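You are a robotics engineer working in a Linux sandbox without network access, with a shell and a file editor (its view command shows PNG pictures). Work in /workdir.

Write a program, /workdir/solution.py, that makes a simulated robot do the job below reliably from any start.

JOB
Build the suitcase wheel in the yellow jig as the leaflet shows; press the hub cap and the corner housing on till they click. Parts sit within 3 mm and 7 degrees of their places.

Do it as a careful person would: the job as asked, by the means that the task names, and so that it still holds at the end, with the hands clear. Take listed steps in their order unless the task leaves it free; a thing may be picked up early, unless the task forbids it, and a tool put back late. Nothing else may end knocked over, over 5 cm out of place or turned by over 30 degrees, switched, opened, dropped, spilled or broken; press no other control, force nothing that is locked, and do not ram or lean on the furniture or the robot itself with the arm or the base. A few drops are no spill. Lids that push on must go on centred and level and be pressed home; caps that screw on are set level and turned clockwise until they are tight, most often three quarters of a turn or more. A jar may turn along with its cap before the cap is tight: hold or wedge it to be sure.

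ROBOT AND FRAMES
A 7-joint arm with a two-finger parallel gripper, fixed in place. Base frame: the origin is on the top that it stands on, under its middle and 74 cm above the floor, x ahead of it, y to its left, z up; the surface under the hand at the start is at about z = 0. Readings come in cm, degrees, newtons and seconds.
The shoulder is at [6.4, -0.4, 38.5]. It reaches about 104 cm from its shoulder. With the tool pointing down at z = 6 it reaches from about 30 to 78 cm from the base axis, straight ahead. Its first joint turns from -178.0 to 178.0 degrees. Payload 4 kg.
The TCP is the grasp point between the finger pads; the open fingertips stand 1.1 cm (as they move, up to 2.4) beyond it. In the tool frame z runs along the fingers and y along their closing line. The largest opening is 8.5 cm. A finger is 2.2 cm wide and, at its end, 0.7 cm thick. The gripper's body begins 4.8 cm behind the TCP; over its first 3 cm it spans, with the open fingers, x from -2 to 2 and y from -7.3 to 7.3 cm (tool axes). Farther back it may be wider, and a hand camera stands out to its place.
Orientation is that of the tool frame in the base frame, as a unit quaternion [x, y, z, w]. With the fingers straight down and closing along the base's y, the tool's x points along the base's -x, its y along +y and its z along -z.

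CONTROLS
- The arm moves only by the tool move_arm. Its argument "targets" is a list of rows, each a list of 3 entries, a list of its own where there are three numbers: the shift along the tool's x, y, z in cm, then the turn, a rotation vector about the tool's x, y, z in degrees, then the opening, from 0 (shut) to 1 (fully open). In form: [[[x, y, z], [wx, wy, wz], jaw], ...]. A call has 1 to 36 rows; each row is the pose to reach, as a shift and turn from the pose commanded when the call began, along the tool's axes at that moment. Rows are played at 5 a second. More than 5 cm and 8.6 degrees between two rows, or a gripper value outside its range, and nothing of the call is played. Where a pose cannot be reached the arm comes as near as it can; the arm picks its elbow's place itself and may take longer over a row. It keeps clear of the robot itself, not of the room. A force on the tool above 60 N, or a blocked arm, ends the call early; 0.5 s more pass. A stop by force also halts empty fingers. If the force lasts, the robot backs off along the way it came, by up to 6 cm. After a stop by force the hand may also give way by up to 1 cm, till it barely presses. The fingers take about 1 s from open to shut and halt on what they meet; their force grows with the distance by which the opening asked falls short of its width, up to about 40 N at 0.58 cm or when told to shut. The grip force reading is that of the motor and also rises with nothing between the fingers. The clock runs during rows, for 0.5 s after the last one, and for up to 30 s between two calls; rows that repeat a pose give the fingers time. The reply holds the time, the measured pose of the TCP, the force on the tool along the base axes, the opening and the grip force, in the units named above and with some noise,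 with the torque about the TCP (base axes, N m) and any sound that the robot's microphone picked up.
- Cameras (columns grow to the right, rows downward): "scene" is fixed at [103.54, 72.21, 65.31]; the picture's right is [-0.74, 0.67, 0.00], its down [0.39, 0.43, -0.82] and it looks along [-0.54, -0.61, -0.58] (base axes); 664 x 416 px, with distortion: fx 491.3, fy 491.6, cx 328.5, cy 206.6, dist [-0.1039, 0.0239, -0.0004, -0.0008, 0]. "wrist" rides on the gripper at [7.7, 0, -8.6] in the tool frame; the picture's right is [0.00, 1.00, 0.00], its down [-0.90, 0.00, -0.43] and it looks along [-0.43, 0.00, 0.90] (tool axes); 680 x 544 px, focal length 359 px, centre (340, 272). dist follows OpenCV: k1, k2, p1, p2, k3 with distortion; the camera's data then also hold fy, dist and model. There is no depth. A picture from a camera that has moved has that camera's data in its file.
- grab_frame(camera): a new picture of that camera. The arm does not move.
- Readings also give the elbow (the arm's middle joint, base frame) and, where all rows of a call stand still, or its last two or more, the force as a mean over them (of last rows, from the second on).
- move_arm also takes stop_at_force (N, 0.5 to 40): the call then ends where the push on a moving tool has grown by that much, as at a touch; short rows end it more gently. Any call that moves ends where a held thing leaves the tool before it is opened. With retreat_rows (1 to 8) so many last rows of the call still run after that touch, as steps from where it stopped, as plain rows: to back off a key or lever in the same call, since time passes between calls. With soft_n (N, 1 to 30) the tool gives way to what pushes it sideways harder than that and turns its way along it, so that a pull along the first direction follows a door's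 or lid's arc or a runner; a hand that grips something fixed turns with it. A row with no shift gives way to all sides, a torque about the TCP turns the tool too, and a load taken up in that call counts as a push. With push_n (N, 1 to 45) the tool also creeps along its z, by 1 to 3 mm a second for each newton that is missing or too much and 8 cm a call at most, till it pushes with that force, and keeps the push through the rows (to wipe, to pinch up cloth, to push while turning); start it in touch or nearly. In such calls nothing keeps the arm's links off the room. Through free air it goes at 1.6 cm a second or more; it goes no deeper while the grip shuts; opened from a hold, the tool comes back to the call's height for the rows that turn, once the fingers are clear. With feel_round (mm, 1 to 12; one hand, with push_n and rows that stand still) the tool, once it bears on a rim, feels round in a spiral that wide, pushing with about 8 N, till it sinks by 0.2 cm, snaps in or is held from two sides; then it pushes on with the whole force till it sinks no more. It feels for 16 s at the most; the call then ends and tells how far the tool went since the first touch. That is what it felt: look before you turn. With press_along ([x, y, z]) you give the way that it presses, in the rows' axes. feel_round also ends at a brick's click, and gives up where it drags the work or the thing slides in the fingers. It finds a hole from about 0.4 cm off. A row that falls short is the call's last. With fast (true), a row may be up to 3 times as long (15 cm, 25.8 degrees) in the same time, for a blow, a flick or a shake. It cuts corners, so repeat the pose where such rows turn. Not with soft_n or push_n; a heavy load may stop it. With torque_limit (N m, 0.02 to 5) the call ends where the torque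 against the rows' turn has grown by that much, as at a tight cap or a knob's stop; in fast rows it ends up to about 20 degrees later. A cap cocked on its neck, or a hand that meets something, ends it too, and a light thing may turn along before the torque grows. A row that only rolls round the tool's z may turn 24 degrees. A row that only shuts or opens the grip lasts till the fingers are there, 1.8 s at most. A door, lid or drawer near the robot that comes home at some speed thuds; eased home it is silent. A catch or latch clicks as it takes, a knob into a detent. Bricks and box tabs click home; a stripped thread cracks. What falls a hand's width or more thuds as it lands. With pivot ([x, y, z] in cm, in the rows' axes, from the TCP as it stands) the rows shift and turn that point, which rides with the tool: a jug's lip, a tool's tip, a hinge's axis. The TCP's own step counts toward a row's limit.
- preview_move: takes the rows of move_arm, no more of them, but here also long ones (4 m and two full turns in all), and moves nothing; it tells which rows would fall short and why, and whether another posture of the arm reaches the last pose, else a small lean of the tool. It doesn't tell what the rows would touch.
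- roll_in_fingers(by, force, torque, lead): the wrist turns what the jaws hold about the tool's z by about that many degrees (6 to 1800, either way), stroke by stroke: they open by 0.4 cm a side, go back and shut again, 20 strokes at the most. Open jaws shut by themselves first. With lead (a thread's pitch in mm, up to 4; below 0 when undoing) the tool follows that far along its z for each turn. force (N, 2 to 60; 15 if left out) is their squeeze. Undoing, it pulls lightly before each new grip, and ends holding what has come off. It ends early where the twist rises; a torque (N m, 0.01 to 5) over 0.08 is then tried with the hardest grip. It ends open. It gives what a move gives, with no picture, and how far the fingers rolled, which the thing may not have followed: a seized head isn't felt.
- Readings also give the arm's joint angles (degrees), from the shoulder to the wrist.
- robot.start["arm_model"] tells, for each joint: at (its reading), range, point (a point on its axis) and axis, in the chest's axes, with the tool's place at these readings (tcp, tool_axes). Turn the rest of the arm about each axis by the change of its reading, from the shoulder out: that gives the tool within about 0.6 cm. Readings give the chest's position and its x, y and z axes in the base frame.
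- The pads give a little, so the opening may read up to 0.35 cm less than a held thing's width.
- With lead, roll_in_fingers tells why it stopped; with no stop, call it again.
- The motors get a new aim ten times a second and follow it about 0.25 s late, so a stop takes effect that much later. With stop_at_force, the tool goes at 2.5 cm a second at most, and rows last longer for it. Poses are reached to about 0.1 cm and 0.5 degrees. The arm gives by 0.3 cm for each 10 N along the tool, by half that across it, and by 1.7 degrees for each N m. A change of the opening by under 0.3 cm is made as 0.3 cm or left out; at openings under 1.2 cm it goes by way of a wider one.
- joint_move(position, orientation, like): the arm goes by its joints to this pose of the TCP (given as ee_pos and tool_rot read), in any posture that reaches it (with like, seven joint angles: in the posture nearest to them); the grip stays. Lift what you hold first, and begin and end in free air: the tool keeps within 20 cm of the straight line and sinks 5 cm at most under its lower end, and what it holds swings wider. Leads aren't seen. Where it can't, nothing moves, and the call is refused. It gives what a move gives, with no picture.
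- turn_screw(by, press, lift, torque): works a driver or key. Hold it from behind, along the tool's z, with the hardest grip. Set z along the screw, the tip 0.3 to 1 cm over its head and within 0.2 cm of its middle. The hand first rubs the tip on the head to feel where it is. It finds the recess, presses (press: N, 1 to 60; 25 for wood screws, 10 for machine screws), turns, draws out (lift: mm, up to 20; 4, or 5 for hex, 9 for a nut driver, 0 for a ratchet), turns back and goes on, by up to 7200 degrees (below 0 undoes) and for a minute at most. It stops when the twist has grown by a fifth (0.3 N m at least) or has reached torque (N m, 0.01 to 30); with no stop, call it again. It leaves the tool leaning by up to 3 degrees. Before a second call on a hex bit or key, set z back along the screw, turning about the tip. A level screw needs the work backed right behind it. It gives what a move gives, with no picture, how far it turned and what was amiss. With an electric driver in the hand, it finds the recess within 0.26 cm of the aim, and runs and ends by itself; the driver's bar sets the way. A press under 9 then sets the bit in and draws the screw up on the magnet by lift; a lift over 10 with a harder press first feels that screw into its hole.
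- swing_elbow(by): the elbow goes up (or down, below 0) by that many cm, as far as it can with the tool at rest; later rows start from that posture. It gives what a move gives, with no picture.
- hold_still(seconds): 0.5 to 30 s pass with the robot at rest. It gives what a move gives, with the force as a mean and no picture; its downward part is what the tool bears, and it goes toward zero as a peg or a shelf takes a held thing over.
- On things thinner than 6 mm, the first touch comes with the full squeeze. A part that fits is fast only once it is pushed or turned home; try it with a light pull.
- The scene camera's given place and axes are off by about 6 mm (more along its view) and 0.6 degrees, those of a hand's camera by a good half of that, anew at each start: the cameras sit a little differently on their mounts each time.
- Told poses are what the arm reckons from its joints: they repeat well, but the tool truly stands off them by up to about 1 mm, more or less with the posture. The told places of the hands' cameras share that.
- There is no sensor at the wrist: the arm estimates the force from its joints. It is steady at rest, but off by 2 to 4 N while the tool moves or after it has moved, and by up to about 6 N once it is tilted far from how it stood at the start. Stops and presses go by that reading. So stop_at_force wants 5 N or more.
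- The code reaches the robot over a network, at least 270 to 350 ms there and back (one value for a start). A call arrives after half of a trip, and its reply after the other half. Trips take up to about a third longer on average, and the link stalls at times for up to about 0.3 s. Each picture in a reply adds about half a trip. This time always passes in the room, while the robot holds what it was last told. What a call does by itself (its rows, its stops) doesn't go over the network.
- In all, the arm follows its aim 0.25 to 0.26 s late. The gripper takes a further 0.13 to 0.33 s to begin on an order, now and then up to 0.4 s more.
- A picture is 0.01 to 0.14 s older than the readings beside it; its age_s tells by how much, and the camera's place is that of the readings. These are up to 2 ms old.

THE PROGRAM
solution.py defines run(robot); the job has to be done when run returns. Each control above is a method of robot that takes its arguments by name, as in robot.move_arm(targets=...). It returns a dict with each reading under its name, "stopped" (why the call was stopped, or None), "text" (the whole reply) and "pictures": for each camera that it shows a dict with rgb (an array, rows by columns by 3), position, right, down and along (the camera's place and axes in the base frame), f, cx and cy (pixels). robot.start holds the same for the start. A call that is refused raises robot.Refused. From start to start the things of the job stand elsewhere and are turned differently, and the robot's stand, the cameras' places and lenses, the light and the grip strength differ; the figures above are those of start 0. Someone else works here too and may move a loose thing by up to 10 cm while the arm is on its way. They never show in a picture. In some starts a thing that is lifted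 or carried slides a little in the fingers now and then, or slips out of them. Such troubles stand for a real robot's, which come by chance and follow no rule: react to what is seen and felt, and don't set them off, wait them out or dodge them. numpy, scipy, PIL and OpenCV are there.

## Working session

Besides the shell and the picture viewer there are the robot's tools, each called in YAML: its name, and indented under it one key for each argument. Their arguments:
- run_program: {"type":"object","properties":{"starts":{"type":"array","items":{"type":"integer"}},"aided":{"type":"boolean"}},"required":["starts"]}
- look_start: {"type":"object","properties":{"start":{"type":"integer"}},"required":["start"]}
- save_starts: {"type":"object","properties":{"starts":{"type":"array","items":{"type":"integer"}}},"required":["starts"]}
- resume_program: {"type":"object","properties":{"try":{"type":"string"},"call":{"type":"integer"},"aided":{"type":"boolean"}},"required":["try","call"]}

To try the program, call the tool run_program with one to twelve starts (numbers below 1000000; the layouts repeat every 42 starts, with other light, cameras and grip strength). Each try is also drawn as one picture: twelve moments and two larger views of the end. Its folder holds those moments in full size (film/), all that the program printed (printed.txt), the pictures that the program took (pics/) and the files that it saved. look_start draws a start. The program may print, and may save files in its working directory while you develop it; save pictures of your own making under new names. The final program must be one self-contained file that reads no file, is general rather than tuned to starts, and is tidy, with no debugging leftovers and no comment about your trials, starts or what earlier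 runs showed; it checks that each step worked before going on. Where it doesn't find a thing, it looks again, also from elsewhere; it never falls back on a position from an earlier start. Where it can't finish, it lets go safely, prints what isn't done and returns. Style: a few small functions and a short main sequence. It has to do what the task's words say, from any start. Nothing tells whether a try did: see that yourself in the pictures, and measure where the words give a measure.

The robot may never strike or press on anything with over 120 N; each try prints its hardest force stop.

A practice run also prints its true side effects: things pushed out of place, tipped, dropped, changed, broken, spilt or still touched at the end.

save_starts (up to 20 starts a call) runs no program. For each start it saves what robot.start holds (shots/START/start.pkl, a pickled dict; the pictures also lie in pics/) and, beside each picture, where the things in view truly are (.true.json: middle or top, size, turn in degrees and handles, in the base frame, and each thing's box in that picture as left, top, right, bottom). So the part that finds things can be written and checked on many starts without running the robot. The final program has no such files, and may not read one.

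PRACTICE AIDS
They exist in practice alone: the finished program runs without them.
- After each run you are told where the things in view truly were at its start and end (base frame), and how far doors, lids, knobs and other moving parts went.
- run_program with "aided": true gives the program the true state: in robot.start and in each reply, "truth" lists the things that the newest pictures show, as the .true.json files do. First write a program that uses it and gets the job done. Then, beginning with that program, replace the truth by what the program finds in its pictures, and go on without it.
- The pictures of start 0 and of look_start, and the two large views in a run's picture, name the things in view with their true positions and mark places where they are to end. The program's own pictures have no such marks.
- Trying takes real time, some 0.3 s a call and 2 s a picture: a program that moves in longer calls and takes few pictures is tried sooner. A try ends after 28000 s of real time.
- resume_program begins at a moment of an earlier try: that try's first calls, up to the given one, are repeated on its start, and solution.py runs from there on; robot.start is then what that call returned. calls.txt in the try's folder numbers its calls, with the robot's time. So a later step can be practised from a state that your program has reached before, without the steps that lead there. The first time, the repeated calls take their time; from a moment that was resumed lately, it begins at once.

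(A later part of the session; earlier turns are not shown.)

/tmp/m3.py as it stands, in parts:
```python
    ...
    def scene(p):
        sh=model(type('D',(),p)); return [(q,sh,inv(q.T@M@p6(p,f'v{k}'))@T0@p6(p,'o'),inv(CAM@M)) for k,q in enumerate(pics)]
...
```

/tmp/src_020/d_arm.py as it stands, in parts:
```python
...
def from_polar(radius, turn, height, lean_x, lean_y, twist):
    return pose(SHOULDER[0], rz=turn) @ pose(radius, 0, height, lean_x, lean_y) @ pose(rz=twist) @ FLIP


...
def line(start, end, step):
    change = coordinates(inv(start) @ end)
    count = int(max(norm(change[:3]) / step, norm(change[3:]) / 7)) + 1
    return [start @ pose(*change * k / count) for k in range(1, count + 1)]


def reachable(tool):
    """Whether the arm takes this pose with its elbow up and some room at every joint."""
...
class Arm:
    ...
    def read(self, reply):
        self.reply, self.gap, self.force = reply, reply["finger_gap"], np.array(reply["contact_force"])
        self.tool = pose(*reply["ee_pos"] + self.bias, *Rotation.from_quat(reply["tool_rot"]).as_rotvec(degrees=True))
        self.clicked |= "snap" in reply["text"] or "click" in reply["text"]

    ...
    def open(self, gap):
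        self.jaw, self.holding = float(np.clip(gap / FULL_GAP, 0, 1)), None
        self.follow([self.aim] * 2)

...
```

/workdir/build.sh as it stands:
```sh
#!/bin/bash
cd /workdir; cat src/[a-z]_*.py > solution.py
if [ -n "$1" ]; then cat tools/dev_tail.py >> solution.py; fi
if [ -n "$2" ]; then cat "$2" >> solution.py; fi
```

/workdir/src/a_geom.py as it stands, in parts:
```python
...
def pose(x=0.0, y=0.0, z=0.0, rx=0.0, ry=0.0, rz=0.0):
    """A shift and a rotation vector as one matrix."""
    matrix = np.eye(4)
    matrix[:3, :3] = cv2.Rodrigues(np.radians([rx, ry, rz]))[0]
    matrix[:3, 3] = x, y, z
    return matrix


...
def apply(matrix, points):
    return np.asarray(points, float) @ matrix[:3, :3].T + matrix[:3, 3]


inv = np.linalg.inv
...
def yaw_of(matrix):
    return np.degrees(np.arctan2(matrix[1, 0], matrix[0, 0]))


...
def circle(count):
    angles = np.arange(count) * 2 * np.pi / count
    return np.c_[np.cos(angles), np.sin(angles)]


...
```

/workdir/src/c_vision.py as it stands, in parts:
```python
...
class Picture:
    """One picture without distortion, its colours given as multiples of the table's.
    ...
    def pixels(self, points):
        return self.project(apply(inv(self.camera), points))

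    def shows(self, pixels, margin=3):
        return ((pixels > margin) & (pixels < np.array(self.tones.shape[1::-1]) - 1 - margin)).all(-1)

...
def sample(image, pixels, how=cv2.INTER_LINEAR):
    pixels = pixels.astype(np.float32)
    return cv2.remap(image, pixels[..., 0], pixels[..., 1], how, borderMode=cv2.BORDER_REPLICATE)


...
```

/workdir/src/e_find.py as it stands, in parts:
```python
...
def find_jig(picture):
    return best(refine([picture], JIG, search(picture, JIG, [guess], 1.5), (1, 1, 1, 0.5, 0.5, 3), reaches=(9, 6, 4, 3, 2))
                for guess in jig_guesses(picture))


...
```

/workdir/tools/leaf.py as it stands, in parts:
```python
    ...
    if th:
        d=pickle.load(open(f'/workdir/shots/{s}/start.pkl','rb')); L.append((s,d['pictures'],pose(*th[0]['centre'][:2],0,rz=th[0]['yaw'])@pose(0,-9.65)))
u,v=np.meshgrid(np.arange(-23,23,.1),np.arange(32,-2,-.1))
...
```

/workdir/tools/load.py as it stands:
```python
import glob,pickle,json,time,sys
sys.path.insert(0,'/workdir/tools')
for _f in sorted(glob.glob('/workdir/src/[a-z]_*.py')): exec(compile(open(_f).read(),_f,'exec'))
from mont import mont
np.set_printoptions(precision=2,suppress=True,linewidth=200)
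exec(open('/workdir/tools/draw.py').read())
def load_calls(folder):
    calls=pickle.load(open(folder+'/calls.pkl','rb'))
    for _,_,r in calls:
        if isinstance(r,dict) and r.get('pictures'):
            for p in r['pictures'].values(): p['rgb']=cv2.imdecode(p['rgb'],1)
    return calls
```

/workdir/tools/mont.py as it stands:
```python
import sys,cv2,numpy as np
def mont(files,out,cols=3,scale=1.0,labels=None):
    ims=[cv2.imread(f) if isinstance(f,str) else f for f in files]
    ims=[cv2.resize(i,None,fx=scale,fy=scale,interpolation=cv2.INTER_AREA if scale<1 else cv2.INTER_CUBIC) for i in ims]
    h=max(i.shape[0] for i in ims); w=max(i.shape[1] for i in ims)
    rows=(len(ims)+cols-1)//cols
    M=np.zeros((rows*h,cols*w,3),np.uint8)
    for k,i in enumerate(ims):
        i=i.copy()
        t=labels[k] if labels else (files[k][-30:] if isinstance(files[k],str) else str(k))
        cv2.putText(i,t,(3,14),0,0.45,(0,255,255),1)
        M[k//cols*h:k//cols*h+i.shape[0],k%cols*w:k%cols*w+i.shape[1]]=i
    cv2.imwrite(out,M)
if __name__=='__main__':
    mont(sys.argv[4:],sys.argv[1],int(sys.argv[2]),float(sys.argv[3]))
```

```bash
cd /workdir; cat src/f_plan.py; cat src/z_main.py; cat tools/dev_tail.py
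```

```text
# ---------------------------------------------------------------- planning


@dataclass
class Grip:
    """The tool's pose in a part's frame; a part that is not upright is to be put down again, turned like rest."""
    tool: np.ndarray
    width: float
    rest: np.ndarray = None


def opening(width):
    return max(width + 1.6, 2.6)


def hover(tool):
    """Where the hand looks at a part before it goes in for it."""
    return backed(tool, max(5.0, 11 - tool[2, 3]))


def clearance(tool, gap, obstacles):
    """How near the hand comes to any of these points."""
    points = apply(inv(tool), obstacles[norm(obstacles - tool[:3, 3], axis=1) < 36])
    near = points[norm(points, axis=1) < 14]
    gaps = [shape.distance(near) for shape in fingers(gap)] + [shape.distance(points) for shape in WRIST]
    return np.concatenate(gaps + [[9]]).min()


@cache
def hand_points(width):
    """Points all over the hand, shut on this width and opened round it."""
    return skeleton([shape for gap in (width, opening(width)) for shape in pads(gap) + fingers(gap)[4:]] + WRIST)


def headroom(part, place, tool, width):
    """How much deeper the hand, at tool in the part's frame, could go before it meets what the part lies on."""
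    lowest = [(points @ matrix[2, :3]).min() + matrix[2, 3]
              for points, matrix in ((hand_points(width), place @ tool), (part.points, place))]
    return (lowest[0] - lowest[1]) / -(place @ tool)[2, 2]


def way_in(tool):
    return [backed(tool, by) for by in (0, 1.5, 3.5, 6)] + [raised(hover(tool), by) for by in (4, 0)]


def way_down(tool):
    return [raised(tool, by) for by in (0, 1.5, 3.5, 6, 9)]


def roomiest(options, gap, obstacles, room):
    """Of these (cost, tool poses, choice) options, the cheapest whose poses the hand takes with room to spare."""
    top = np.inf, None
    for cost, way, choice in sorted(options, key=lambda option: option[0]):
        if cost < top[0] and reachable(way[0]) and reachable(way[-1]):
            least = min(clearance(tool, gap, obstacles) for tool in way)
            cost += 10 * max(0, room - least) + 20 * max(0, 0.2 - least)
            if least > -0.1 and cost < top[0]:
                top = cost, choice
    if top[1] is None:
        raise Trouble("the hand has no room to get there")
    return top[1]


def viewpoint(bench, spot, distance, aside=(0, 0)):
    """A tool pose from which the camera sees the spot above the fingers."""
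    tools = [(abs(slant - 10) / 10 + abs(twist) / 40, camera_pose(spot, distance, twist, slant) @ pose(-distance / 8) @ pose(*aside))
             for slant in range(-30, 61, 10) for twist in range(-90, 91, 45)]
    return roomiest([(cost, [tool], tool) for cost, tool in tools], FULL_GAP, bench.obstacles(), 2)


def grip_pose(part, turn, tilt):
    """The tool in the part's frame, with the lowest corner of the pads at the foot of the part's band."""
    x, y, direction = part.grip or (0, 0, 0)
    low, high = part.band
    slope = np.tan(np.radians(abs(tilt))) + 1e-6
    corner = max(0.3, min(1.1 * np.hypot(1, slope) - (high - low) * slope, 0.4 * (high - low) / slope))
    side = 1 if tilt >= 0 else -1
    return (pose(x, y, low, rz=direction + turn) @ pose(-side * corner) @ FLIP @ pose(ry=tilt)
            @ pose(side * 1.1, 0, -fingertip(part.width)))


def mounting_grips(part, place):
    """The grips, each with its cost, in which a part that is about upright can go into the jig."""
    for turn, tilt in product(range(0, 360, 180 if part.grip else 10), range(-25, 46, 5)):
        tool = grip_pose(part, turn, tilt)
        short = max(0.0, -0.1 - headroom(part, place, tool, part.width))
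        if short < 0.8:
            yield (abs(tilt) + slope_of(place @ tool)) / 10 + 8 * short, Grip(backed(tool, short), part.width)


def turning_grips(part, place):
    """The grips, each with its cost, in which a part can be taken as it lies and be put down nearer to upright."""
    for (handle, width), turn, swing in product(part.handles, range(0, 360, 180 if part.grip else 10), range(0, 360, 10)):
        tool = handle @ pose(rz=turn) @ backed(pose(ry=swing), fingertip(width))
        if slope_of(place @ tool) > 62:
            continue
        for rank, rest in enumerate(part.rests):
            rest = rest if part.grip else rest @ pose(rz=-turn)
            if slope_of(rest @ tool) < 62:
                depth = min(1.1, headroom(part, place, tool, width), headroom(part, rest, tool, width)) - 0.1
                grip = Grip(backed(tool, -depth), width, rest)
                if depth > -0.1 and clearance(grip.tool, width + 0.4, part.points) > 0:
                    yield 20 * rank + (slope_of(place @ tool) / 35) ** 2 + (slope_of(rest @ tool) / 35) ** 2 - 2 * depth, grip


def plan_grip(bench, part, place):
    grips = mounting_grips(part, place) if lean_of(place) < 35 else turning_grips(part, place)
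    options = [(cost + (polar(place @ grip.tool)[5] / 50) ** 2, way_in(place @ grip.tool), grip) for cost, grip in grips]
    gap = opening(options[0][2].width if options else part.width)
    return roomiest(options, gap, np.vstack([bench.obstacles(), apply(place, part.points)]), 0.7)


def plan_rest(bench, part, arm, rest):
    """The tool pose in which to put the held part down, turned like rest, on a clear spot beside the jig."""
    obstacles = bench.obstacles()
    spots = apply(bench.jig, [(x, y, 0) for x in range(-12, 25, 3) for y in (-15, -12, 12, 15)])
    spot = max(spots, key=lambda spot: min(norm((obstacles - spot)[:, :2], axis=1).min(), 10)
               - (norm(spot[:2] - SHOULDER[:2]) - 47) ** 2 / 60)
    tools = [resting(part, pose(rz=turn) @ rest, spot) @ inv(arm.held) for turn in range(0, 360, 15)]
    return roomiest([((polar(tool)[5] / 50) ** 2, way_down(tool) + way_in(tool), tool) for tool in tools],
                    opening(arm.holding), obstacles, 1.5)


def shortfall(part):
    """The lower bearing sinks into its wheel, where the fingers cannot follow it."""
    return WHEEL_TOP + 0.15 - part.seat[2] if part is LOWER_BEARING else 0


def plan_seat(bench, part, held):
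    """The part's pose in the jig; a round part is turned so that the fingers fit in beside it."""
    options = []
    for turn in [0] if part.grip else range(0, 360, 5):
        seat = pose(*part.seat, rz=turn)
        across = abs(wrap(2 * yaw_of(seat @ inv(held)))) / 2
        tool = bench.jig @ raised(seat, shortfall(part)) @ inv(held)
        options.append((across / 10 + (polar(tool)[5] / 70) ** 2, way_down(tool), seat))
    points = np.vstack([apply(place, skeleton(shapes)) for shapes, place in bench.fixed()])
    local = apply(inv(bench.jig), points)
    beside = (norm(local[:, :2], axis=1) > 1.2) & (local[:, 2] > part.seat[2] + part.band[0] + shortfall(part) + 0.1)
    return roomiest(options, part.width + 0.6, points[beside], 0.3)


def travel(arm, bench, target):
    """Go up, across and down to a pose, high enough to pass over everything."""
    obstacles = np.vstack([apply(place, skeleton(shapes)) for shapes, place in bench.surroundings()])
    for height in (14.5, 20, 26, 33):
        up, over = (raised(place, max(0.0, height - place[2, 3])) for place in (arm.aim, target))
        across = arc(polar(up), polar(over))
        if min(clearance(place, arm.gap, obstacles) for place in across[:-1] or across) > 1.5:
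            break
    if not arm.follow(line(arm.aim, up, 3) + across + line(over, target, 3) + [target]):
        raise Trouble(f"the arm was stopped on its way ({arm.reply['stopped']})")


def run(robot):
    arm = Arm(robot)
    arm.unwind()
    bench = find_bench(arm)
    assemble(arm, bench)


# ======================= development harness (not part of the final program)
import pickle as _pickle, traceback as _tb
np.set_printoptions(precision=2, suppress=True, linewidth=200)
_LOG = []
_STATE = dict(n=0, pic=0, truth=None, live=True, ov=[])


def _log(*a):
    _LOG.append(" ".join(str(x) for x in a))


def _pack(reply):
    r = dict(reply)
    if r.get("pictures"):
        r["pictures"] = {c: {**p, "rgb": cv2.imencode(".png", p["rgb"], [cv2.IMWRITE_PNG_COMPRESSION, 1])[1]} for c, p in r["pictures"].items()}
    return r


class _Recorder:
    def __init__(self, robot):
        self._robot, self.start, self.Refused = robot, robot.start, robot.Refused
        self.calls = [("start", {}, _pack(robot.start))]

    def __getattr__(self, name):
        def call(**kw):
            try:
                r = getattr(self._robot, name)(**kw)
            except self.Refused as e:
                _log("REFUSED", name, e); self.calls.append((name, kw, str(e))); raise
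            _STATE["n"] += 1
            if _STATE["live"]:
                self.calls.append((name, kw, _pack(r)))
            if name == "grab_frame":
                _STATE["pic"] += 1; _STATE["truth"] = r.get("truth")
                _log(f"#{_STATE['n']} picture {_STATE['pic']} {kw['camera']}")
                if r.get("truth") and _STATE.get("jig") is not None:
                    near = [t for t in r["truth"] if "centre" in t and norm(np.array(t["centre"][:2]) - _STATE["jig"][:2, 3]) < 9]
                    if near: _log("   truth", "; ".join(f"{t['name'].split()[-1]} {t['centre']} t{t.get('tilt')} {t.get('foot_top_z')}" for t in near))
            elif "ee_pos" in r:
                extra = [l for l in r["text"].split("\n") if l.split(":")[0] not in ("clock", "ee_pos", "tool_rot", "contact_force", "mean force", "torque", "finger_gap", "gripper_force", "joint angles", "elbow", "joints allow a turn about the tool's z of", "chest position", "chest axes")]
                opts = {k: v for k, v in kw.items() if k != "targets"}
                _log(f"#{_STATE['n']} {name[:4]} n={len(kw.get('targets', []))} t={r['clock']} p={r['ee_pos']} F={r['contact_force']} gap={r['finger_gap']} el={r['elbow'][2]:.0f} q7={r['joint angles'][6]:.0f}", opts or "", " | ".join(extra).replace("the force on the tool changed by as much as was asked; the commanded pose now lies on the row's line, as far along as the tool got", "touch")[:300])
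            return r
        return call


def overlay(picture,things,zoom=None,size=600,base=None):
    """things: list of (shapes, place). zoom: None or (centre pixel, half size)"""
    img=np.clip(picture.tones*np.array([190,185,170]),0,255).astype(np.uint8)[...,::-1].copy()
    pts=[]
    for shapes,place in things:
        _,px,_=visible_edges(picture,shapes,inv(picture.camera)@place,spacing=3)
        pts.append(px)
    if zoom is None: c=np.array([340,272]); h=340; 
    elif zoom=='auto':
        a=pts[0] if len(pts[0]) else np.array([[340.,272]])
        c=(a.min(0)+a.max(0))/2; h=max(25,(a.max(0)-a.min(0)).max()*0.75)
    else: c,h=np.array(zoom[0]),zoom[1]
    k=size/(2*h)
    M=np.array([[k,0,size/2-k*c[0]],[0,k,size/2-k*c[1]]])
    out=cv2.warpAffine(img,M,(size,size),flags=cv2.INTER_CUBIC)
    cols=[(0,255,0),(255,0,255),(255,255,0),(0,128,255)]
    for i,px in enumerate(pts):
        for p in px@M[:,:2].T+M[:,2]:
            cv2.circle(out,(int(p[0]*16),int(p[1]*16)),12,cols[i%4],-1,cv2.LINE_AA,4)
    return out


def _wrap(name, after):
    inner = globals()[name]

    def outer(*a, **k):
        r = inner(*a, **k)
        after(r, *a, **k)
        return r
    globals()[name] = outer


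def _tile(picture, things, text, zoom="auto"):
    img = overlay(picture, things, zoom, 320)
    cv2.putText(img, f"{_STATE['pic']} {text}", (3, 14), 0, 0.45, (0, 255, 255), 1)
    _STATE["ov"].append(img)


def _m(r, picture, part, place, slack):
    _log("   measure", part.name, r[0][:3, 3], "d", r[0][:3, 3] - place[:3, 3], "tilt", r[0][:2, 2] * 57.3, "m %.2f" % r[1])
    _tile(picture, [(part.shapes, r[0])], "meas %.2f" % r[1])


def _t(r, arm, picture, part):
    old = _STATE.get("held", (None, None))
    old = old[1] if old[0] is part else arm.held
    _STATE["held"] = part, arm.held
    _log("   track", part.name, arm.held[:3, 3], "d", coordinates(arm.held @ inv(old))[3:], arm.held[:3, 3] - old[:3, 3], "m %.2f" % r)
    _tile(picture, [(part.shapes, picture.tool @ arm.held)], "track %.2f" % r)


def _r(r, pictures, part, outline, level):
    _log("RECOGNISED", part.name, r[0][:3, 3], "up", r[0][2, :3], "low %.2f" % (apply(r[0], part.points)[:, 2].min() - level), "m %.2f" % r[1])
    _STATE.setdefault("rec", []).append(dict(part=part.name, outline=outline, level=level, result=r, truth=_STATE["truth"], pic=_STATE["pic"],
        pictures=[(_pack({"pictures": {"w": p.data}})["pictures"]["w"], p.table, p.tool, p.camera) for p in pictures]))
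    _pickle.dump(_STATE["rec"], open("rec.pkl", "wb")) if _STATE["live"] else None
    for picture in pictures:
        _tile(picture, [(part.shapes, r[0])], "recog %.2f" % r[1])


def _j(r, bench, picture, carried):
    _STATE["jig"] = bench.jig
    _log("   jig", bench.jig[:3, 3], "yaw %.2f" % yaw_of(bench.jig), bench.jig[:2, 2] * 57.3, "m %.2f" % refine([picture], JIG, bench.jig, [1e-3] * 6, reaches=(2,))[1])
    _tile(picture, [(JIG, bench.jig)], "jig", ((340, 300), 230))


def _g(r, bench, part, place):
    _log("   grip", part.name, "at", place[:3, 3], "lean %.0f" % lean_of(place), "polar", polar(place @ r.tool), "" if r.rest is None else f"-> up {r.rest[2, :3]} slope {slope_of(r.rest @ r.tool):.0f}")


_wrap("recognise", _r); _wrap("measure", _m); _wrap("track", _t); _wrap("sight_jig", _j); _wrap("plan_grip", _g)
_wrap("plan_seat", lambda r, bench, part, held: _log("   seat", "tool yaw in jig %.0f" % yaw_of(r @ inv(held)), polar(bench.jig @ r @ inv(held))))
_follow = Arm.follow


def _f(self, path, **options):
    try:
        r = _follow(self, path, **options)
    except Trouble:
        _LOG[-1] += " err=lost"; raise
    e = coordinates(inv(path[-1]) @ self.tool)
    _LOG[-1] += f" err={((self.tool - path[-1])[:3, 3] * 100).round().astype(int).tolist()} {norm(e[3:]):.1f}"
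    return r


Arm.follow = _f
_notice = Bench.notice


def _n(self, picture):
    _notice(self, picture)
    _log("   notice", "; ".join(f"{k.name.split()[-1]}{p[:2, 3].round(1)}{m:.2f}" for k, v in self.loose.items() for p, m in v))


Bench.notice = _n
_run = run


def run(robot):
    rec = _Recorder(robot)
    try:
        _run(rec)
    except Exception:
        _log(_tb.format_exc()); print(_tb.format_exc()[-300:])
    finally:
        if _STATE["live"]:
            open("log.txt", "w").write("\n".join(_LOG) + "\n")
            _pickle.dump(rec.calls, open("calls.pkl", "wb"))
            ov = _STATE["ov"]
            for k in range(0, len(ov), 20):
                page = (ov[k:k + 20] + [np.zeros_like(ov[0])] * 20)[:min(20, (len(ov) - k + 4) // 5 * 5)]
                cv2.imwrite(f"ov{k // 20}.jpg", np.vstack([np.hstack(page[i:i + 5]) for i in range(0, len(page), 5)]))
```

```bash
cd /workdir; cat src/g_work.py; cat tools/x_drop.py
```

```text
# ---------------------------------------------------------------- looking round


def look_at(arm, target, distance, slant):
    arm.follow(arc(polar(arm.aim), polar(camera_pose(target, distance, 0, slant))))
    return arm.look()


def scene_picture(arm):
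    return Picture(arm.robot.grab_frame(camera="scene")["pictures"]["scene"])


def find_bench(arm):
    """Find the jig and the leaflet, and on the way learn how the camera sits on the hand."""
    scenes = [Picture(arm.robot.start["pictures"]["scene"]), scene_picture(arm)]
    spots = [apply(guess, (3.75, 0, 0)) for scene in scenes for guess in jig_guesses(scene)[:1]]
    spots += [apply(pose(SHOULDER[0], rz=turn), (50, 0, 0)) for turn in (15, 45, -15, -45, 75, -75)]
    mounts = [find_mount(arm.robot.start["pictures"]["wrist"], arm.robot.start["finger_gap"])]
    for spot in spots:
        picture = look_at(arm, spot, 46, 8)
        arm.table, picture.screens = picture.table, []
        mounts.append(find_mount(picture.data, arm.gap))
        arm.mount = best(mounts)[0]
        picture.camera = picture.tool @ arm.mount
        jig, match = find_jig(picture)
        if match > 0.5:
            leaflet, _ = best(find_leaflet(view, jig) for view in [*scenes, picture])
            return Bench(jig, leaflet)
    raise Trouble("the jig was not found")


def view(arm, bench, spot, distance, aside=(0, 0)):
    travel(arm, bench, viewpoint(bench, spot, distance, aside))
    return arm.look()


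def survey_spots(bench):
    """Points to look at that together cover the table round the jig."""
    return [apply(pose(SHOULDER[0], rz=heading(bench.jig[:3, 3]) + turn), (radius, 0, 0))
            for turn in (0, 20, -20) for radius in (45, 70, 24)]


def hunt(arm, bench, part):
    """The pose of a part that may lie anywhere and any way up: each patch of its colour gets a close look."""
    spots, level, tried = survey_spots(bench), bench.jig[2, 3], []
    near = bench.astray.get(part, spots[0])
    arm.open(FULL_GAP)
    for middle in [(*near[:2], level)] + spots:
        for _, centre, _ in bench.strays(view(arm, bench, middle, 46), part, near)[:4]:
            if all(norm(centre - other) > 2 for other in tried):
                tried.append(centre)
                pictures = [view(arm, bench, (*centre, level + 1), 26, aside) for aside in ((0, -5), (0, 5), (-7, 0))]
                outlines = [outline for outline, _, _ in bench.strays(pictures[0], part, centre)[:2]]
                place, match = best(recognise(pictures, part, outline, level) for outline in outlines)
                if match > 0.25:
                    return place
    raise Trouble("it was not found")


def locate(arm, bench, part):
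    """Where the part lies; the table is looked over until it turns up."""
    if part not in bench.astray:
        for spot in survey_spots(bench):
            if bench.places(part):
                return bench.places(part)[0][0]
            bench.notice(view(arm, bench, spot, 46))
    place = hunt(arm, bench, part)
    bench.astray[part] = place[:3, 3]
    return place


# ---------------------------------------------------------------- taking a part and putting it down


def measure(picture, part, place, slack):
    """The true pose of a part that lies near place."""
    guess = search(picture, part.shapes, [place], slack)
    return refine([picture], part.shapes, guess, (0.3, 0.3, 0.3, 0.4, 0.4, 3 * bool(part.grip)))


def track(arm, picture, part):
    """Measure the part's pose in the hand anew: it may have slid down between the pads, or moved freely."""
    picture.screens = [(pads(arm.gap), picture.tool)]
    place = picture.tool @ arm.held
    pivot = inv(place) @ pose(*apply(picture.tool, (0, 0, fingertip(arm.gap) - 0.3)), rz=yaw_of(picture.tool))
    tight, loose = (0.015, 0.015, 0.1, 0.2, 0.4, 0.2), (0.15, 0.02, 0.15, 0.3, 3, 0.3)
    guesses = [(raised(place, -slide), tight, 0.03 * bool(slide)) for slide in (0, 0.25, 0.5, 0.8, 1.1, 1.5, -0.25, -0.5)]
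    guesses += [(place, loose, 0.08)]
    fits = [(refine([picture], part.shapes, guess, spread, pivot), doubt) for guess, spread, doubt in guesses]
    arm.held, match = best((inv(picture.tool) @ place, match - doubt) for (place, match), doubt in fits)
    return match


def confirm(picture, part, place, slack):
    """The part's exact place, if it still lies where it was seen."""
    exact, match = measure(picture, part, place, slack)
    if match < 0.35 or lean_of(place) < 10 and marked(picture, part, exact) < 0.5:
        raise Trouble("it is no longer where it was seen")
    return exact


def approach(arm, bench, part):
    """Bring the open fingers round the part; returns its place and the grip."""
    place = locate(arm, bench, part)
    bench.forget(place)
    grip = plan_grip(bench, part, place)
    arm.open(opening(grip.width))
    travel(arm, bench, hover(place @ grip.tool))
    picture = arm.look()
    if part not in bench.astray:
        bench.notice(picture)
    place = confirm(picture, part, place, 1)
    bench.forget(place)
    grip = plan_grip(bench, part, place)
    near = raised(place @ grip.tool, 0.6)
    if norm(coordinates(inv(arm.aim) @ near)[3:]) > 20:
        travel(arm, bench, hover(near))
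    if not arm.follow(line(arm.aim, hover(near), 3) + line(hover(near), near, 0.5), stop_at_force=8):
        raise Trouble("the hand met something on its way down")
    return confirm(arm.look(), part, place, 0.4), grip


def take(arm, bench, part):
    """Pick the part up and return the grip. For the flat parts the fingertips feel for the table."""
    place, grip = approach(arm, bench, part)
    tool, feel = place @ grip.tool, part.band[0] == 0 and grip.rest is None
    start, end = raised(tool, 0.45), raised(tool, -0.7 * feel)
    if not arm.follow([start] * 2 + line(start, end, 0.12), stop_at_force=6):
        _log("TOUCH", part.name, "tilt %.0f" % slope_of(tool), (arm.tool - tool)[:3, 3], arm.force)
        arm.move(raised(tool, (arm.tool - tool)[2, 3] + 0.1))
    arm.open(0)
    bench.astray[part] = place[:3, 3]
    if abs(arm.gap - grip.width + 0.1) > 0.3:
        raise Trouble("the fingers missed it")
    arm.holding, arm.held = grip.width, inv(raised(tool, (arm.tool - tool)[2, 3])) @ place
    track(arm, arm.look(), part)
    arm.move(raised(arm.aim, 2), step=0.5)
    return grip


def set_down(arm, bench, part, rest):
    """Put the held part on the table, turned like rest."""
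    target = plan_rest(bench, part, arm, rest)
    travel(arm, bench, raised(target, 2))
    arm.follow(line(arm.aim, raised(target, -1), 0.15), stop_at_force=6)
    arm.move(raised(arm.tool, 0.08))
    _log("SET DOWN", part.name, (arm.tool - target)[:3, 3], "up", rest[2, :3], "slope %.0f" % slope_of(target))
    bench.astray[part] = (arm.tool @ arm.held)[:3, 3]
    arm.open(opening(arm.holding))
    arm.move(hover(arm.aim), step=1)


def fetch(arm, bench, part):
    """Take the part so that it can be mounted; one that has toppled is first turned upright on the table."""
    for _ in range(5):
        rest = take(arm, bench, part).rest
        if rest is None:
            return
        set_down(arm, bench, part, rest)
    raise Trouble("it does not come upright")


# ---------------------------------------------------------------- mounting a part


def sight_jig(bench, picture, carried):
    picture.screens = picture.screens + carried + bench.stack()
    jig, match = refine([picture], JIG, bench.jig, (0.2, 0.2, 0.2, 0.3, 0.3, 0.3), reaches=(7, 5, 3, 2, 2))
    if match > 0.4:
        bench.jig = jig


def short_of(bench, part, seat, distance):
    """The part's pose at this distance from its seat, on the side from which it is put on."""
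    return bench.jig @ pose(*np.multiply(part.side, distance)) @ seat


def offset_of(bench, part, place):
    return (inv(bench.jig) @ place)[:3, 3] - part.seat


def line_up(arm, bench, part, seat):
    """Bring the held part in front of its seat, looking at both."""
    for _ in range(5):
        picture = arm.look()
        if track(arm, picture, part) < 0.2:
            raise Trouble("it has shifted in the fingers")
        picture.screens = [(fingers(arm.gap), picture.tool)]
        sight_jig(bench, picture, [(part.shapes, picture.tool @ arm.held)])
        target = short_of(bench, part, seat, part.stroke + 0.7) @ inv(arm.held)
        error = coordinates(inv(arm.tool) @ target)
        if norm(error[:3]) < 0.3 and norm(error[3:]) < 1.5:
            break
        arm.move(target, step=1.5)


def thread(arm, bench, part, seat):
    """Feed the part on as far as it goes lightly, and return how far it is from its seat.

    Where it butts against the tip, it is tried again a little aside."""
    across = np.eye(3)[np.equal(part.side, 0)]
    for aside in (0, 0), (0, 0), (0.13, 0), (-0.13, 0), (0, 0.13), (0, -0.13), (0.25, 0), (-0.25, 0):
        line_up(arm, bench, part, seat)
        start, end = (short_of(bench, part, pose(*aside @ across) @ seat, distance) @ inv(arm.held)
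                      for distance in (part.stroke + 0.5, shortfall(part) - 0.5))
        arm.follow([start] * 2 + line(start, end, 0.2), stop_at_force=7)
        _log("ENDED AT", part.name, offset_of(bench, part, arm.tool @ arm.held), "stroke", part.stroke, "aside", aside)
        left = offset_of(bench, part, arm.tool @ arm.held) @ part.side
        if part is PIN or left < part.stroke - 0.2:
            return left
        arm.move(short_of(bench, part, seat, part.stroke + 0.7) @ inv(arm.held))
    raise Trouble("it does not go on")


def mount(arm, bench, part):
    """Put the held part on, push it on if it sits tight, and let go."""
    seat = plan_seat(bench, part, arm.held)
    before = short_of(bench, part, seat, part.stroke + 1.5)
    travel(arm, bench, raised(before, max(0.0, 7.5 + part.height * (part is FORK) - before[2, 3])) @ inv(arm.held))
    arm.clicked = False
    left = thread(arm, bench, part, seat) - shortfall(part)
    if part.clicks or part is not PIN and left > 0.2:
        goal = short_of(bench, part, seat, shortfall(part)) @ inv(arm.held)
        arm.push(goal, -bench.jig[:3, :3] @ part.side, part.clicks)
        _log("PUSHED TO", offset_of(bench, part, arm.tool @ arm.held), arm.clicked)
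    arm.open(part.width + 0.9)
    arm.move(raised(arm.aim, 7), step=1.5)


def press(arm, bench, part):
    """Press the part home with the fingertips, which pass on both sides of the pin."""
    gap = 0 if part.clicks else 0.95
    top = part.shapes[0].high if part is FORK else part.points[:, 2].max()
    tips = np.add(part.seat, (4.1, 0, -0.8) if part is HOUSING else (0, 0, top))
    goal = backed(bench.jig @ pose(*tips, rz=180 * (abs(polar(bench.jig @ FLIP)[5]) > 90)) @ FLIP, fingertip(gap))
    way = -bench.jig[:3, :3] @ part.side
    start = pose(*way * -(part.stroke + 0.8)) @ goal
    travel(arm, bench, raised(start, max(0.0, 11 - start[2, 3])))
    arm.open(gap)
    arm.follow(line(arm.aim, start, 1) + line(start, pose(*way * 0.3) @ goal, 0.25), stop_at_force=7)
    _log("PRESS from", (arm.tool - goal)[:3, 3])
    arm.push(goal, way, part.clicks)
    _log("PRESSED to", (arm.tool - goal)[:3, 3], arm.clicked)
    if gap:
        arm.open(2.2)
    arm.move(pose(*way * -0.7) @ arm.aim)
    arm.move(raised(arm.aim, 7), step=1.5)


def seated(arm, bench, part):
    """Whether the part is seen to sit in its place, and was heard to click if it should."""
    picture, seat = arm.look(), pose(*part.seat)
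    sight_jig(bench, picture, [(part.shapes, bench.jig @ seat)])
    picture.screens = [(fingers(arm.gap), picture.tool)]
    place, match = measure(picture, part, bench.jig @ seat, 0.3)
    _log("RESTS AT", offset_of(bench, part, place), round(match, 2), "lean %.1f" % lean_of(inv(bench.jig) @ place))
    if part is CAP:
        return arm.clicked and marked(picture, part, bench.jig @ seat) > 0.8
    return match > 0.4 and norm(offset_of(bench, part, place)) < 0.36 and (arm.clicked or not part.clicks)


def install(arm, bench, part):
    """Fetch one part, mount it, and press it home if it is not there yet."""
    fetch(arm, bench, part)
    mount(arm, bench, part)
    if shortfall(part) or not seated(arm, bench, part):
        if part is not PIN:
            press(arm, bench, part)
        if not seated(arm, bench, part):
            raise Trouble("it does not sit in its place")
    bench.mounted.append(part)


def recover(arm, bench, part):
    """After a step that did not work: empty the hand, and see that the pin, which stands loose, has not toppled."""
    if arm.holding:
        set_down(arm, bench, part, part.rests[0])
    elif part in bench.astray:
        bench.astray[part] = arm.tool[:3, 3]
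    arm.open(max(arm.gap, opening(part.width)))
    arm.move(raised(arm.aim, max(0.0, 14.5 - arm.aim[2, 3])))
    if bench.mounted == [PIN]:
        travel(arm, bench, viewpoint(bench, apply(bench.jig, (0, 0, 3)), 22))
        if not seated(arm, bench, PIN):
            bench.astray[bench.mounted.pop()] = bench.jig[:3, 3]


def assemble(arm, bench):
    """Mount the parts in the leaflet's order; a step that did not work is begun again."""
    for _ in range(10):
        try:
            for part in STEPS[len(bench.mounted):]:
                install(arm, bench, part)
            return
        except Trouble as trouble:
            print(f"{part.name}: {trouble}")
            _log("TROUBLE", trouble)
            recover(arm, bench, part)


# ---- drop experiment: drop each part on its way, then recover it and put it down again
def _drop(robot, arm, bench, part, rng):
    target = raised(bench.jig @ plan_seat(bench, part, arm.held) @ inv(arm.held), 6)
    up, over = (raised(place, max(0.0, 14.5 - place[2, 3])) for place in (arm.aim, target))
    path = line(arm.aim, up, 3) + arc(polar(up), polar(over))
    k = int(rng.integers(2, len(path) - 1))
    path = path[:k + 2] + [path[:k + 2][-1]] * 2
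    rows = [coordinates(inv(arm.aim) @ p) for p in path]
    wide = min(1.0, (part.width + 1.5) / FULL_GAP)
    arm.read(robot.move_arm(targets=[[r[:3].tolist(), r[3:].tolist(), wide if i >= k - 1 else 0.0] for i, r in enumerate(rows)]))
    arm.aim, arm.jaw, arm.holding = path[-1], wide, None
    bench.astray[part] = arm.tool[:3, 3]
    _log("DROPPED", part.name, "row", k, "of", len(path), "at", path[k][:3, 3])


def _run(robot):
    rng = np.random.default_rng(int(abs(robot.start["ee_pos"][0] * 100)) + SEED)
    arm = Arm(robot)
    arm.unwind()
    bench = find_bench(arm)
    for part in ORDER:
        try:
            fetch(arm, bench, part)
            _drop(robot, arm, bench, part, rng)
            place = hunt(arm, bench, part)
            if not RECOVER:
                bench.places(part).append((place, 0.01))
                continue
            fetch(arm, bench, part)
            _log("RECOVERED", part.name)
            set_down(arm, bench, part, part.rests[0])
            bench.places(part).append((pose(*bench.astray[part]), 0.01))
        except Trouble as t:
            _log("TROUBLE", part.name, t)
            recover(arm, bench, part)
```

View /workdir/start0/pics/000_scene.png

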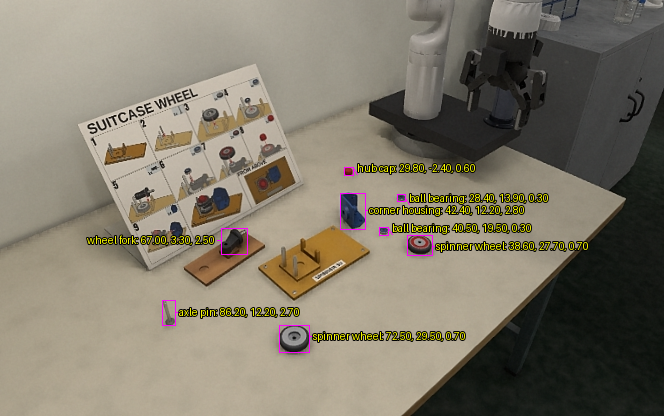

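```bash
cd /workdir; cat tools/drops.py; cat /tmp/e2.py; cat /tmp/e6.py; cat tools/brief.py; cat tools/replay.py; ls tools
```

```text
exec(open('/workdir/tools/load.py').read())
BY={p.name:p for p in STEPS}
def unpack(k,gap):
    d,table,tool,camera=k
    d=dict(d,rgb=cv2.imdecode(d['rgb'],1))
    p=Picture(d,table); p.tool,p.camera=tool,camera; p.screens=[(fingers(gap),tool)]
    return p
def drops(pattern='runs/02[1-2]_start*',kind=None):
    for f in sorted(glob.glob(pattern+'/drops.pkl')):
        for d in pickle.load(open(f,'rb')):
            if kind and kind not in d['part']: continue
            b=Bench(d['jig'],d['leaflet']); b.board=[(BOARD,x) for x in d['board']]
            for k,v in d['loose'].items(): b.loose[BY[k]]=v
            yield f.split('/')[1].replace('_start','.'),BY[d['part']],b,[unpack(k,d['gap']) for k in d['pictures']],d
def label(img,t):
    cv2.putText(img,t,(3,14),0,0.45,(0,0,0),3); cv2.putText(img,t,(3,14),0,0.45,(0,255,255),1); return img
def sheet(tiles,cols,name):
    tiles=tiles+[np.zeros_like(tiles[0])]*(-len(tiles)%cols)
    cv2.imwrite('view/'+name,np.vstack([np.hstack(tiles[i:i+cols]) for i in range(0,len(tiles),cols)]))
exec(open('tools/drops.py').read())
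cv2.setNumThreads(1)
from multiprocessing import Pool
if len(sys.argv)>2: exec(open(sys.argv[2]).read())
D=list(drops(kind=sys.argv[1] if len(sys.argv)>1 and sys.argv[1]!='all' else None))
def one(i):
    n,part,b,P,d=D[i]
    t=d['truth']; c=np.array(t['centre'][:2]) if t else d['centre']
    S=[b.strays(p,part,d['centre']) for p in P[1:]][0]
    if not S or norm(S[0][1]-c)>4: return n+' '+part.name+' no patch',None,None
    t0=time.time()
    place,m=recognise(P[1:],part,S[0][0],b.jig[2,3])
    if part is PIN:
        p2,m2=lying_pin(P[1:],S[0][0],b.jig[2,3])
        if m2-0.35>m: place,m=p2,m2
    pts=apply(place,part.points); mid=(pts.min(0)+pts.max(0))/2
    lean=lean_of(place); lean=180-lean if part is RED_WHEEL else lean
    txt=f"{n:7s}{part.name[-7:]:8s} m {m:.2f} lean {lean:4.0f} / {t and t['tilt']} d {(mid-t['centre']).round(1) if t else ''} low {pts[:,2].min()-b.jig[2,3]:.2f} {time.time()-t0:.0f}s"
    return txt,[label(overlay(p,[(part.shapes,place)],'auto',200),f'{n} {m:.2f}') for p in P[1:3]],place
with Pool(2) as pool: R=pool.map(one,range(len(D)),1)
for r in sorted(R,key=lambda r:r[0][7:15]): print(r[0])
pickle.dump([r[2] for r in R],open('/tmp/rec_%s.pkl'%(sys.argv[1] if len(sys.argv)>1 else 'all'),'wb'))
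sheet([x for r in sorted(R,key=lambda r:r[0][7:15]) if r[1] for x in r[1]],8,'a.jpg')
exec(open('tools/drops.py').read())
cv2.setNumThreads(1)
from multiprocessing import Pool
D=list(drops())
def one(i):
    n,part,b,P,d=D[i]; out=[]
    t=d['truth']; c=np.array(t['centre'][:2]) if t else d['centre']
    if part is PIN: b.loose={k:[] for k in b.loose}
    for kind in {PIN:[PIN],FORK:[GREY_WHEEL,FORK],GREY_WHEEL:[FORK],RED_WHEEL:[FORK,CAP]}.get(part,[]):
        S=[b.strays(p,kind,d['centre']) for p in P[1:]][0]
        for o,ce,l in [s for s in S if (norm(s[1]-c)>3.5 or kind is not part) and norm(s[1]-c)<13][:2]:
            m=recognise(P[1:],kind,o,b.jig[2,3])[1]
            out.append(f"{n} {kind.name[-5:]} on {apply(inv(b.jig),[*ce,0])[:2].round()} d{norm(ce-c):.0f} m {m:.2f}"+(f" lying {lying_pin(P[1:],o,b.jig[2,3])[1]:.2f}" if kind is PIN else ""))
    return out
with Pool(2) as pool: R=pool.map(one,range(len(D)),1)
print('\n'.join(sum(R,[])))
import sys,re,glob
# one line per part: how it went
for f in sys.argv[1:]:
    print(f)
    out='';F=0;n=0
    for l in open(f+'/log.txt'):
        l=l.rstrip()
        m=re.search(r'F=\[(.*?)\]',l)
        if m: F=max(F,max(abs(float(x)) for x in m.group(1).split(',')))
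        if 'snap' in l and m: out+=f" snap{max(abs(float(x)) for x in m.group(1).split(',')):.0f}"
        v=re.search(r'\[(.*?)\]',l); c=lambda:",".join(f"{float(x)*100:.0f}" for x in v.group(1).split())
        if l.startswith('ENDED'): 
            name=l[9:l.index('[')].split(); out+=f" | {name[0][0]}{name[-1][:3]} E{c()}"
        elif l.startswith('PUSHED'): out+=f" P{c()} F{F:.0f}"; F=0
        elif l.startswith('PRESSED'): out+=f" PR{c()} F{F:.0f}"; F=0
        elif l.startswith('RESTS'): out+=f" R{c()} m{l.split(']')[1].split()[0]}"
        elif l.startswith('TROUBLE'): out+=" !"+l[8:25]
    print(out)
# replay a recorded run through a given solution file and capture the arguments of chosen functions
import pickle,cv2,numpy as np,copy
class Fake:
    class Refused(Exception): pass
    class End(BaseException): pass
    def __init__(s,calls): s.calls=calls; s.start=calls[0][2]; s.i=0
    def __getattr__(s,name):
        def call(**kw):
            s.i+=1
            if s.i>=len(s.calls) or s.calls[s.i][0]!=name: raise Fake.End()
            return s.calls[s.i][2]
        return call
def capture(folder,names,limit=None):
    calls=load_calls(folder)
    ns={'__name__':'x'}; exec(compile(open(folder+'/solution.py').read(),'sol','exec'),ns)
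    ns['_STATE']['live']=False; ns['_tile']=lambda *a,**k:None; ns['print']=lambda *a,**k:None
    got=[]
    for n in names:
        def mk(n,inner):
            def f(*a,**k):
                before=[copy.copy(x) if type(x).__name__ in('Arm','Picture','Bench') else x for x in a]
                r=inner(*a,**k); got.append((n,before,r,fake.i))
                if limit and len(got)>=limit: raise Fake.End()
                return r
            return f
        ns[n]=mk(n,ns[n])
    fake=Fake(calls)
    try: ns['run'](fake)
    except Fake.End: pass
    return got,ns
brief.py
col.py
dev_tail.py
draw.py
drops.py
ev_find.py
leaf.py
load.py
m1.py
m2.py
m3.py
meas.py
measl.py
mont.py
replay.py
show.py
tab.py
tri.py
x_data.py
x_drop.py
```

```bash
cd /workdir; cat tools/load.py; cat > /tmp/r1.py <<'E'
exec(open('tools/load.py').read())
for r in range(25,95,5):
    ok=[a for a in range(-70,91,5) if reachable(from_polar(r,20,2,0,-a,0))]
    print(r,ok[0] if ok else None,ok[-1] if ok else None, from_polar(r,0,2,0,-45,0)[:3,2].round(2))
import json
for s in range(32):
    T=json.load(open(glob.glob(f'shots/{s}/pics/*scene.true.json')[0]))
    T=T if isinstance(T,list) else T.get('things',T)
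    if s==0: print([t['name'] for t in T], T[0])
    break
E
./build.sh dev; OMP_NUM_THREADS=1 python3 /tmp/r1.py; for r in runs/018_start*; do grep -m1 "   jig" $r/log.txt; done; grep -h "RESTS AT" runs/020_start[47]/log.txt
```

```text
import glob,pickle,json,time,sys
sys.path.insert(0,'/workdir/tools')
for _f in sorted(glob.glob('/workdir/src/[a-z]_*.py')): exec(compile(open(_f).read(),_f,'exec'))
from mont import mont
np.set_printoptions(precision=2,suppress=True,linewidth=200)
exec(open('/workdir/tools/draw.py').read())
def load_calls(folder):
    calls=pickle.load(open(folder+'/calls.pkl','rb'))
    for _,_,r in calls:
        if isinstance(r,dict) and r.get('pictures'):
            for p in r['pictures'].values(): p['rgb']=cv2.imdecode(p['rgb'],1)
    return calls
25 -70 90 [ 0.71 -0.   -0.71]
30 -70 90 [ 0.71 -0.   -0.71]
35 -65 15 [ 0.71 -0.   -0.71]
40 -55 25 [ 0.71 -0.   -0.71]
45 -50 60 [ 0.71 -0.   -0.71]
50 -40 65 [ 0.71 -0.   -0.71]
55 -30 75 [ 0.71 -0.   -0.71]
60 -20 85 [ 0.71 -0.   -0.71]
65 -10 90 [ 0.71 -0.   -0.71]
70 0 90 [ 0.71 -0.   -0.71]
75 10 90 [ 0.71 -0.   -0.71]
80 20 90 [ 0.71 -0.   -0.71]
85 30 90 [ 0.71 -0.   -0.71]
90 40 90 [ 0.71 -0.   -0.71]
['axle pin', 'spinner wheel', 'ball bearing', 'wheel fork', 'ball bearing', 'spinner wheel', 'hub cap', 'corner housing'] {'name': 'axle pin', 'centre': [86.2, 12.2, 2.7], 'size': [1.6, 1.6, 5.4], 'yaw': 20.0, 'tilt': 0, 'foot_top_z': [0.0, 5.5], 'box': [162, 300, 175, 325]}
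   jig [61.08 11.85 -0.05] yaw 179.99 [-0.13  0.01] m 0.76
   jig [60.95 22.   -0.05] yaw -179.93 [-0.09 -0.07] m 0.72
   jig [55.97 17.1  -0.13] yaw 179.91 [ 0.18 -0.34] m 0.75
   jig [60.92 22.04 -0.14] yaw 179.79 [ 0.31 -0.1 ] m 0.74
   jig [55.91 22.   -0.09] yaw -179.97 [-0.07 -0.14] m 0.77
   jig [50.98 21.85  0.18] yaw 179.91 [-0.23  0.01] m 0.79
   jig [43.8  12.99 -0.1 ] yaw -0.10 [0.41 0.17] m 0.78
   jig [60.97 21.96 -0.12] yaw 179.93 [ 0.27 -0.15] m 0.72
   jig [ 21.9  -56.04  -0.05] yaw 89.99 [-0.12 -0.21] m 0.66
   jig [27.55 58.63 -0.09] yaw -134.96 [ 0.05 -0.  ] m 0.77
   jig [50.95 16.92 -0.08] yaw 179.91 [ 0.21 -0.06] m 0.67
   jig [60.88 16.9  -0.07] yaw -179.93 [-0.04 -0.15] m 0.71
RESTS AT [-0.01 -0.   -0.06] 0.7 lean 0.1
RESTS AT [-0.03 -0.02  0.07] 0.58 lean 0.2
RESTS AT [ 0.05  0.02 -0.04] 0.74 lean 0.0
RESTS AT [0.01 0.   0.17] 0.61 lean 0.2
RESTS AT [ 0.06 -0.01  0.08] 0.82 lean 0.0
RESTS AT [-0.07 -0.03  0.11] 0.75 lean 0.2
RESTS AT [ 0.14 -0.02  0.39] 0.43 lean 0.1
RESTS AT [-0.04 -0.03 -0.05] 0.6 lean 0.3
RESTS AT [-0.01  0.03 -0.01] 0.66 lean 0.1
RESTS AT [-0.03 -0.07  0.04] 0.58 lean 0.2
RESTS AT [ 0.07 -0.06  0.01] 0.69 lean 0.1
RESTS AT [ 0.03 -0.03  0.21] 0.63 lean 0.3
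RESTS AT [-0.04  0.03  0.26] 0.69 lean 0.1
RESTS AT [0.02 0.1  0.09] 0.76 lean 0.3
RESTS AT [-0.13 -0.    0.51] 0.56 lean 0.1
RESTS AT [-0.05  0.05 -0.06] 0.62 lean 0.3
```

```bash
cd /workdir; cat > /tmp/r2.py <<'E'
exec(open('tools/load.py').read())
tiles=[]
allp=[]
for s in range(32):
    st=pickle.load(open(f'shots/{s}/start.pkl','rb'))
    T=json.load(open(glob.glob(f'shots/{s}/pics/*scene.true.json')[0]))
    p=Picture(st['pictures']['scene'])
    jig,m=find_jig(p)
    if jig is None: print(s,'nojig'); continue
    jig=pose(*jig[:2,3],0,rz=yaw_of(jig))
    P=apply(inv(jig),[t['centre'] for t in T])[:,:2]; allp.append(P)
    base=apply(inv(jig),(0,0,0))
    print(s,'m%.2f'%m,'base in jig',base[:2].round(),'x',P[:,0].min().round(),P[:,0].max().round(),'y',P[:,1].min().round(),P[:,1].max().round())
    if s in (0,1,2,3,16,19,20,21):
        g=np.dstack(np.meshgrid(np.arange(-70,70,.35),np.arange(55,-50,-.35),0)).astype(float)
        px=p.pixels(apply(jig,g.reshape(-1,3))).reshape(*g.shape[:2],2)
        img=np.clip(sample(p.tones,px)*[190,185,170]*p.shows(px)[...,None],0,255).astype(np.uint8)[...,::-1].copy()
        for x in range(-60,70,10): cv2.line(img,(int((x+70)/.35),0),(int((x+70)/.35),6),(0,255,255))
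        for y in range(-40,60,10): cv2.line(img,(0,int((55-y)/.35)),(8,int((55-y)/.35)),(0,255,255))
        cv2.circle(img,(int((base[0]+70)/.35),int((55-base[1])/.35)),6,(0,0,255),2)
        cv2.putText(img,str(s),(12,24),0,.6,(0,255,255),2)
        tiles.append(img)
cv2.imwrite('view/a.jpg',np.vstack([np.hstack(tiles[:4]),np.hstack(tiles[4:8])]))
E
OMP_NUM_THREADS=1 python3 /tmp/r2.py
```

```text
Traceback (most recent call last):
  File "/tmp/r2.py", line 11, in <module>
    P=apply(inv(jig),[t['centre'] for t in T])[:,:2]; allp.append(P)
                      ~^^^^^^^^^^
TypeError: string indices must be integers, not 'str'
```

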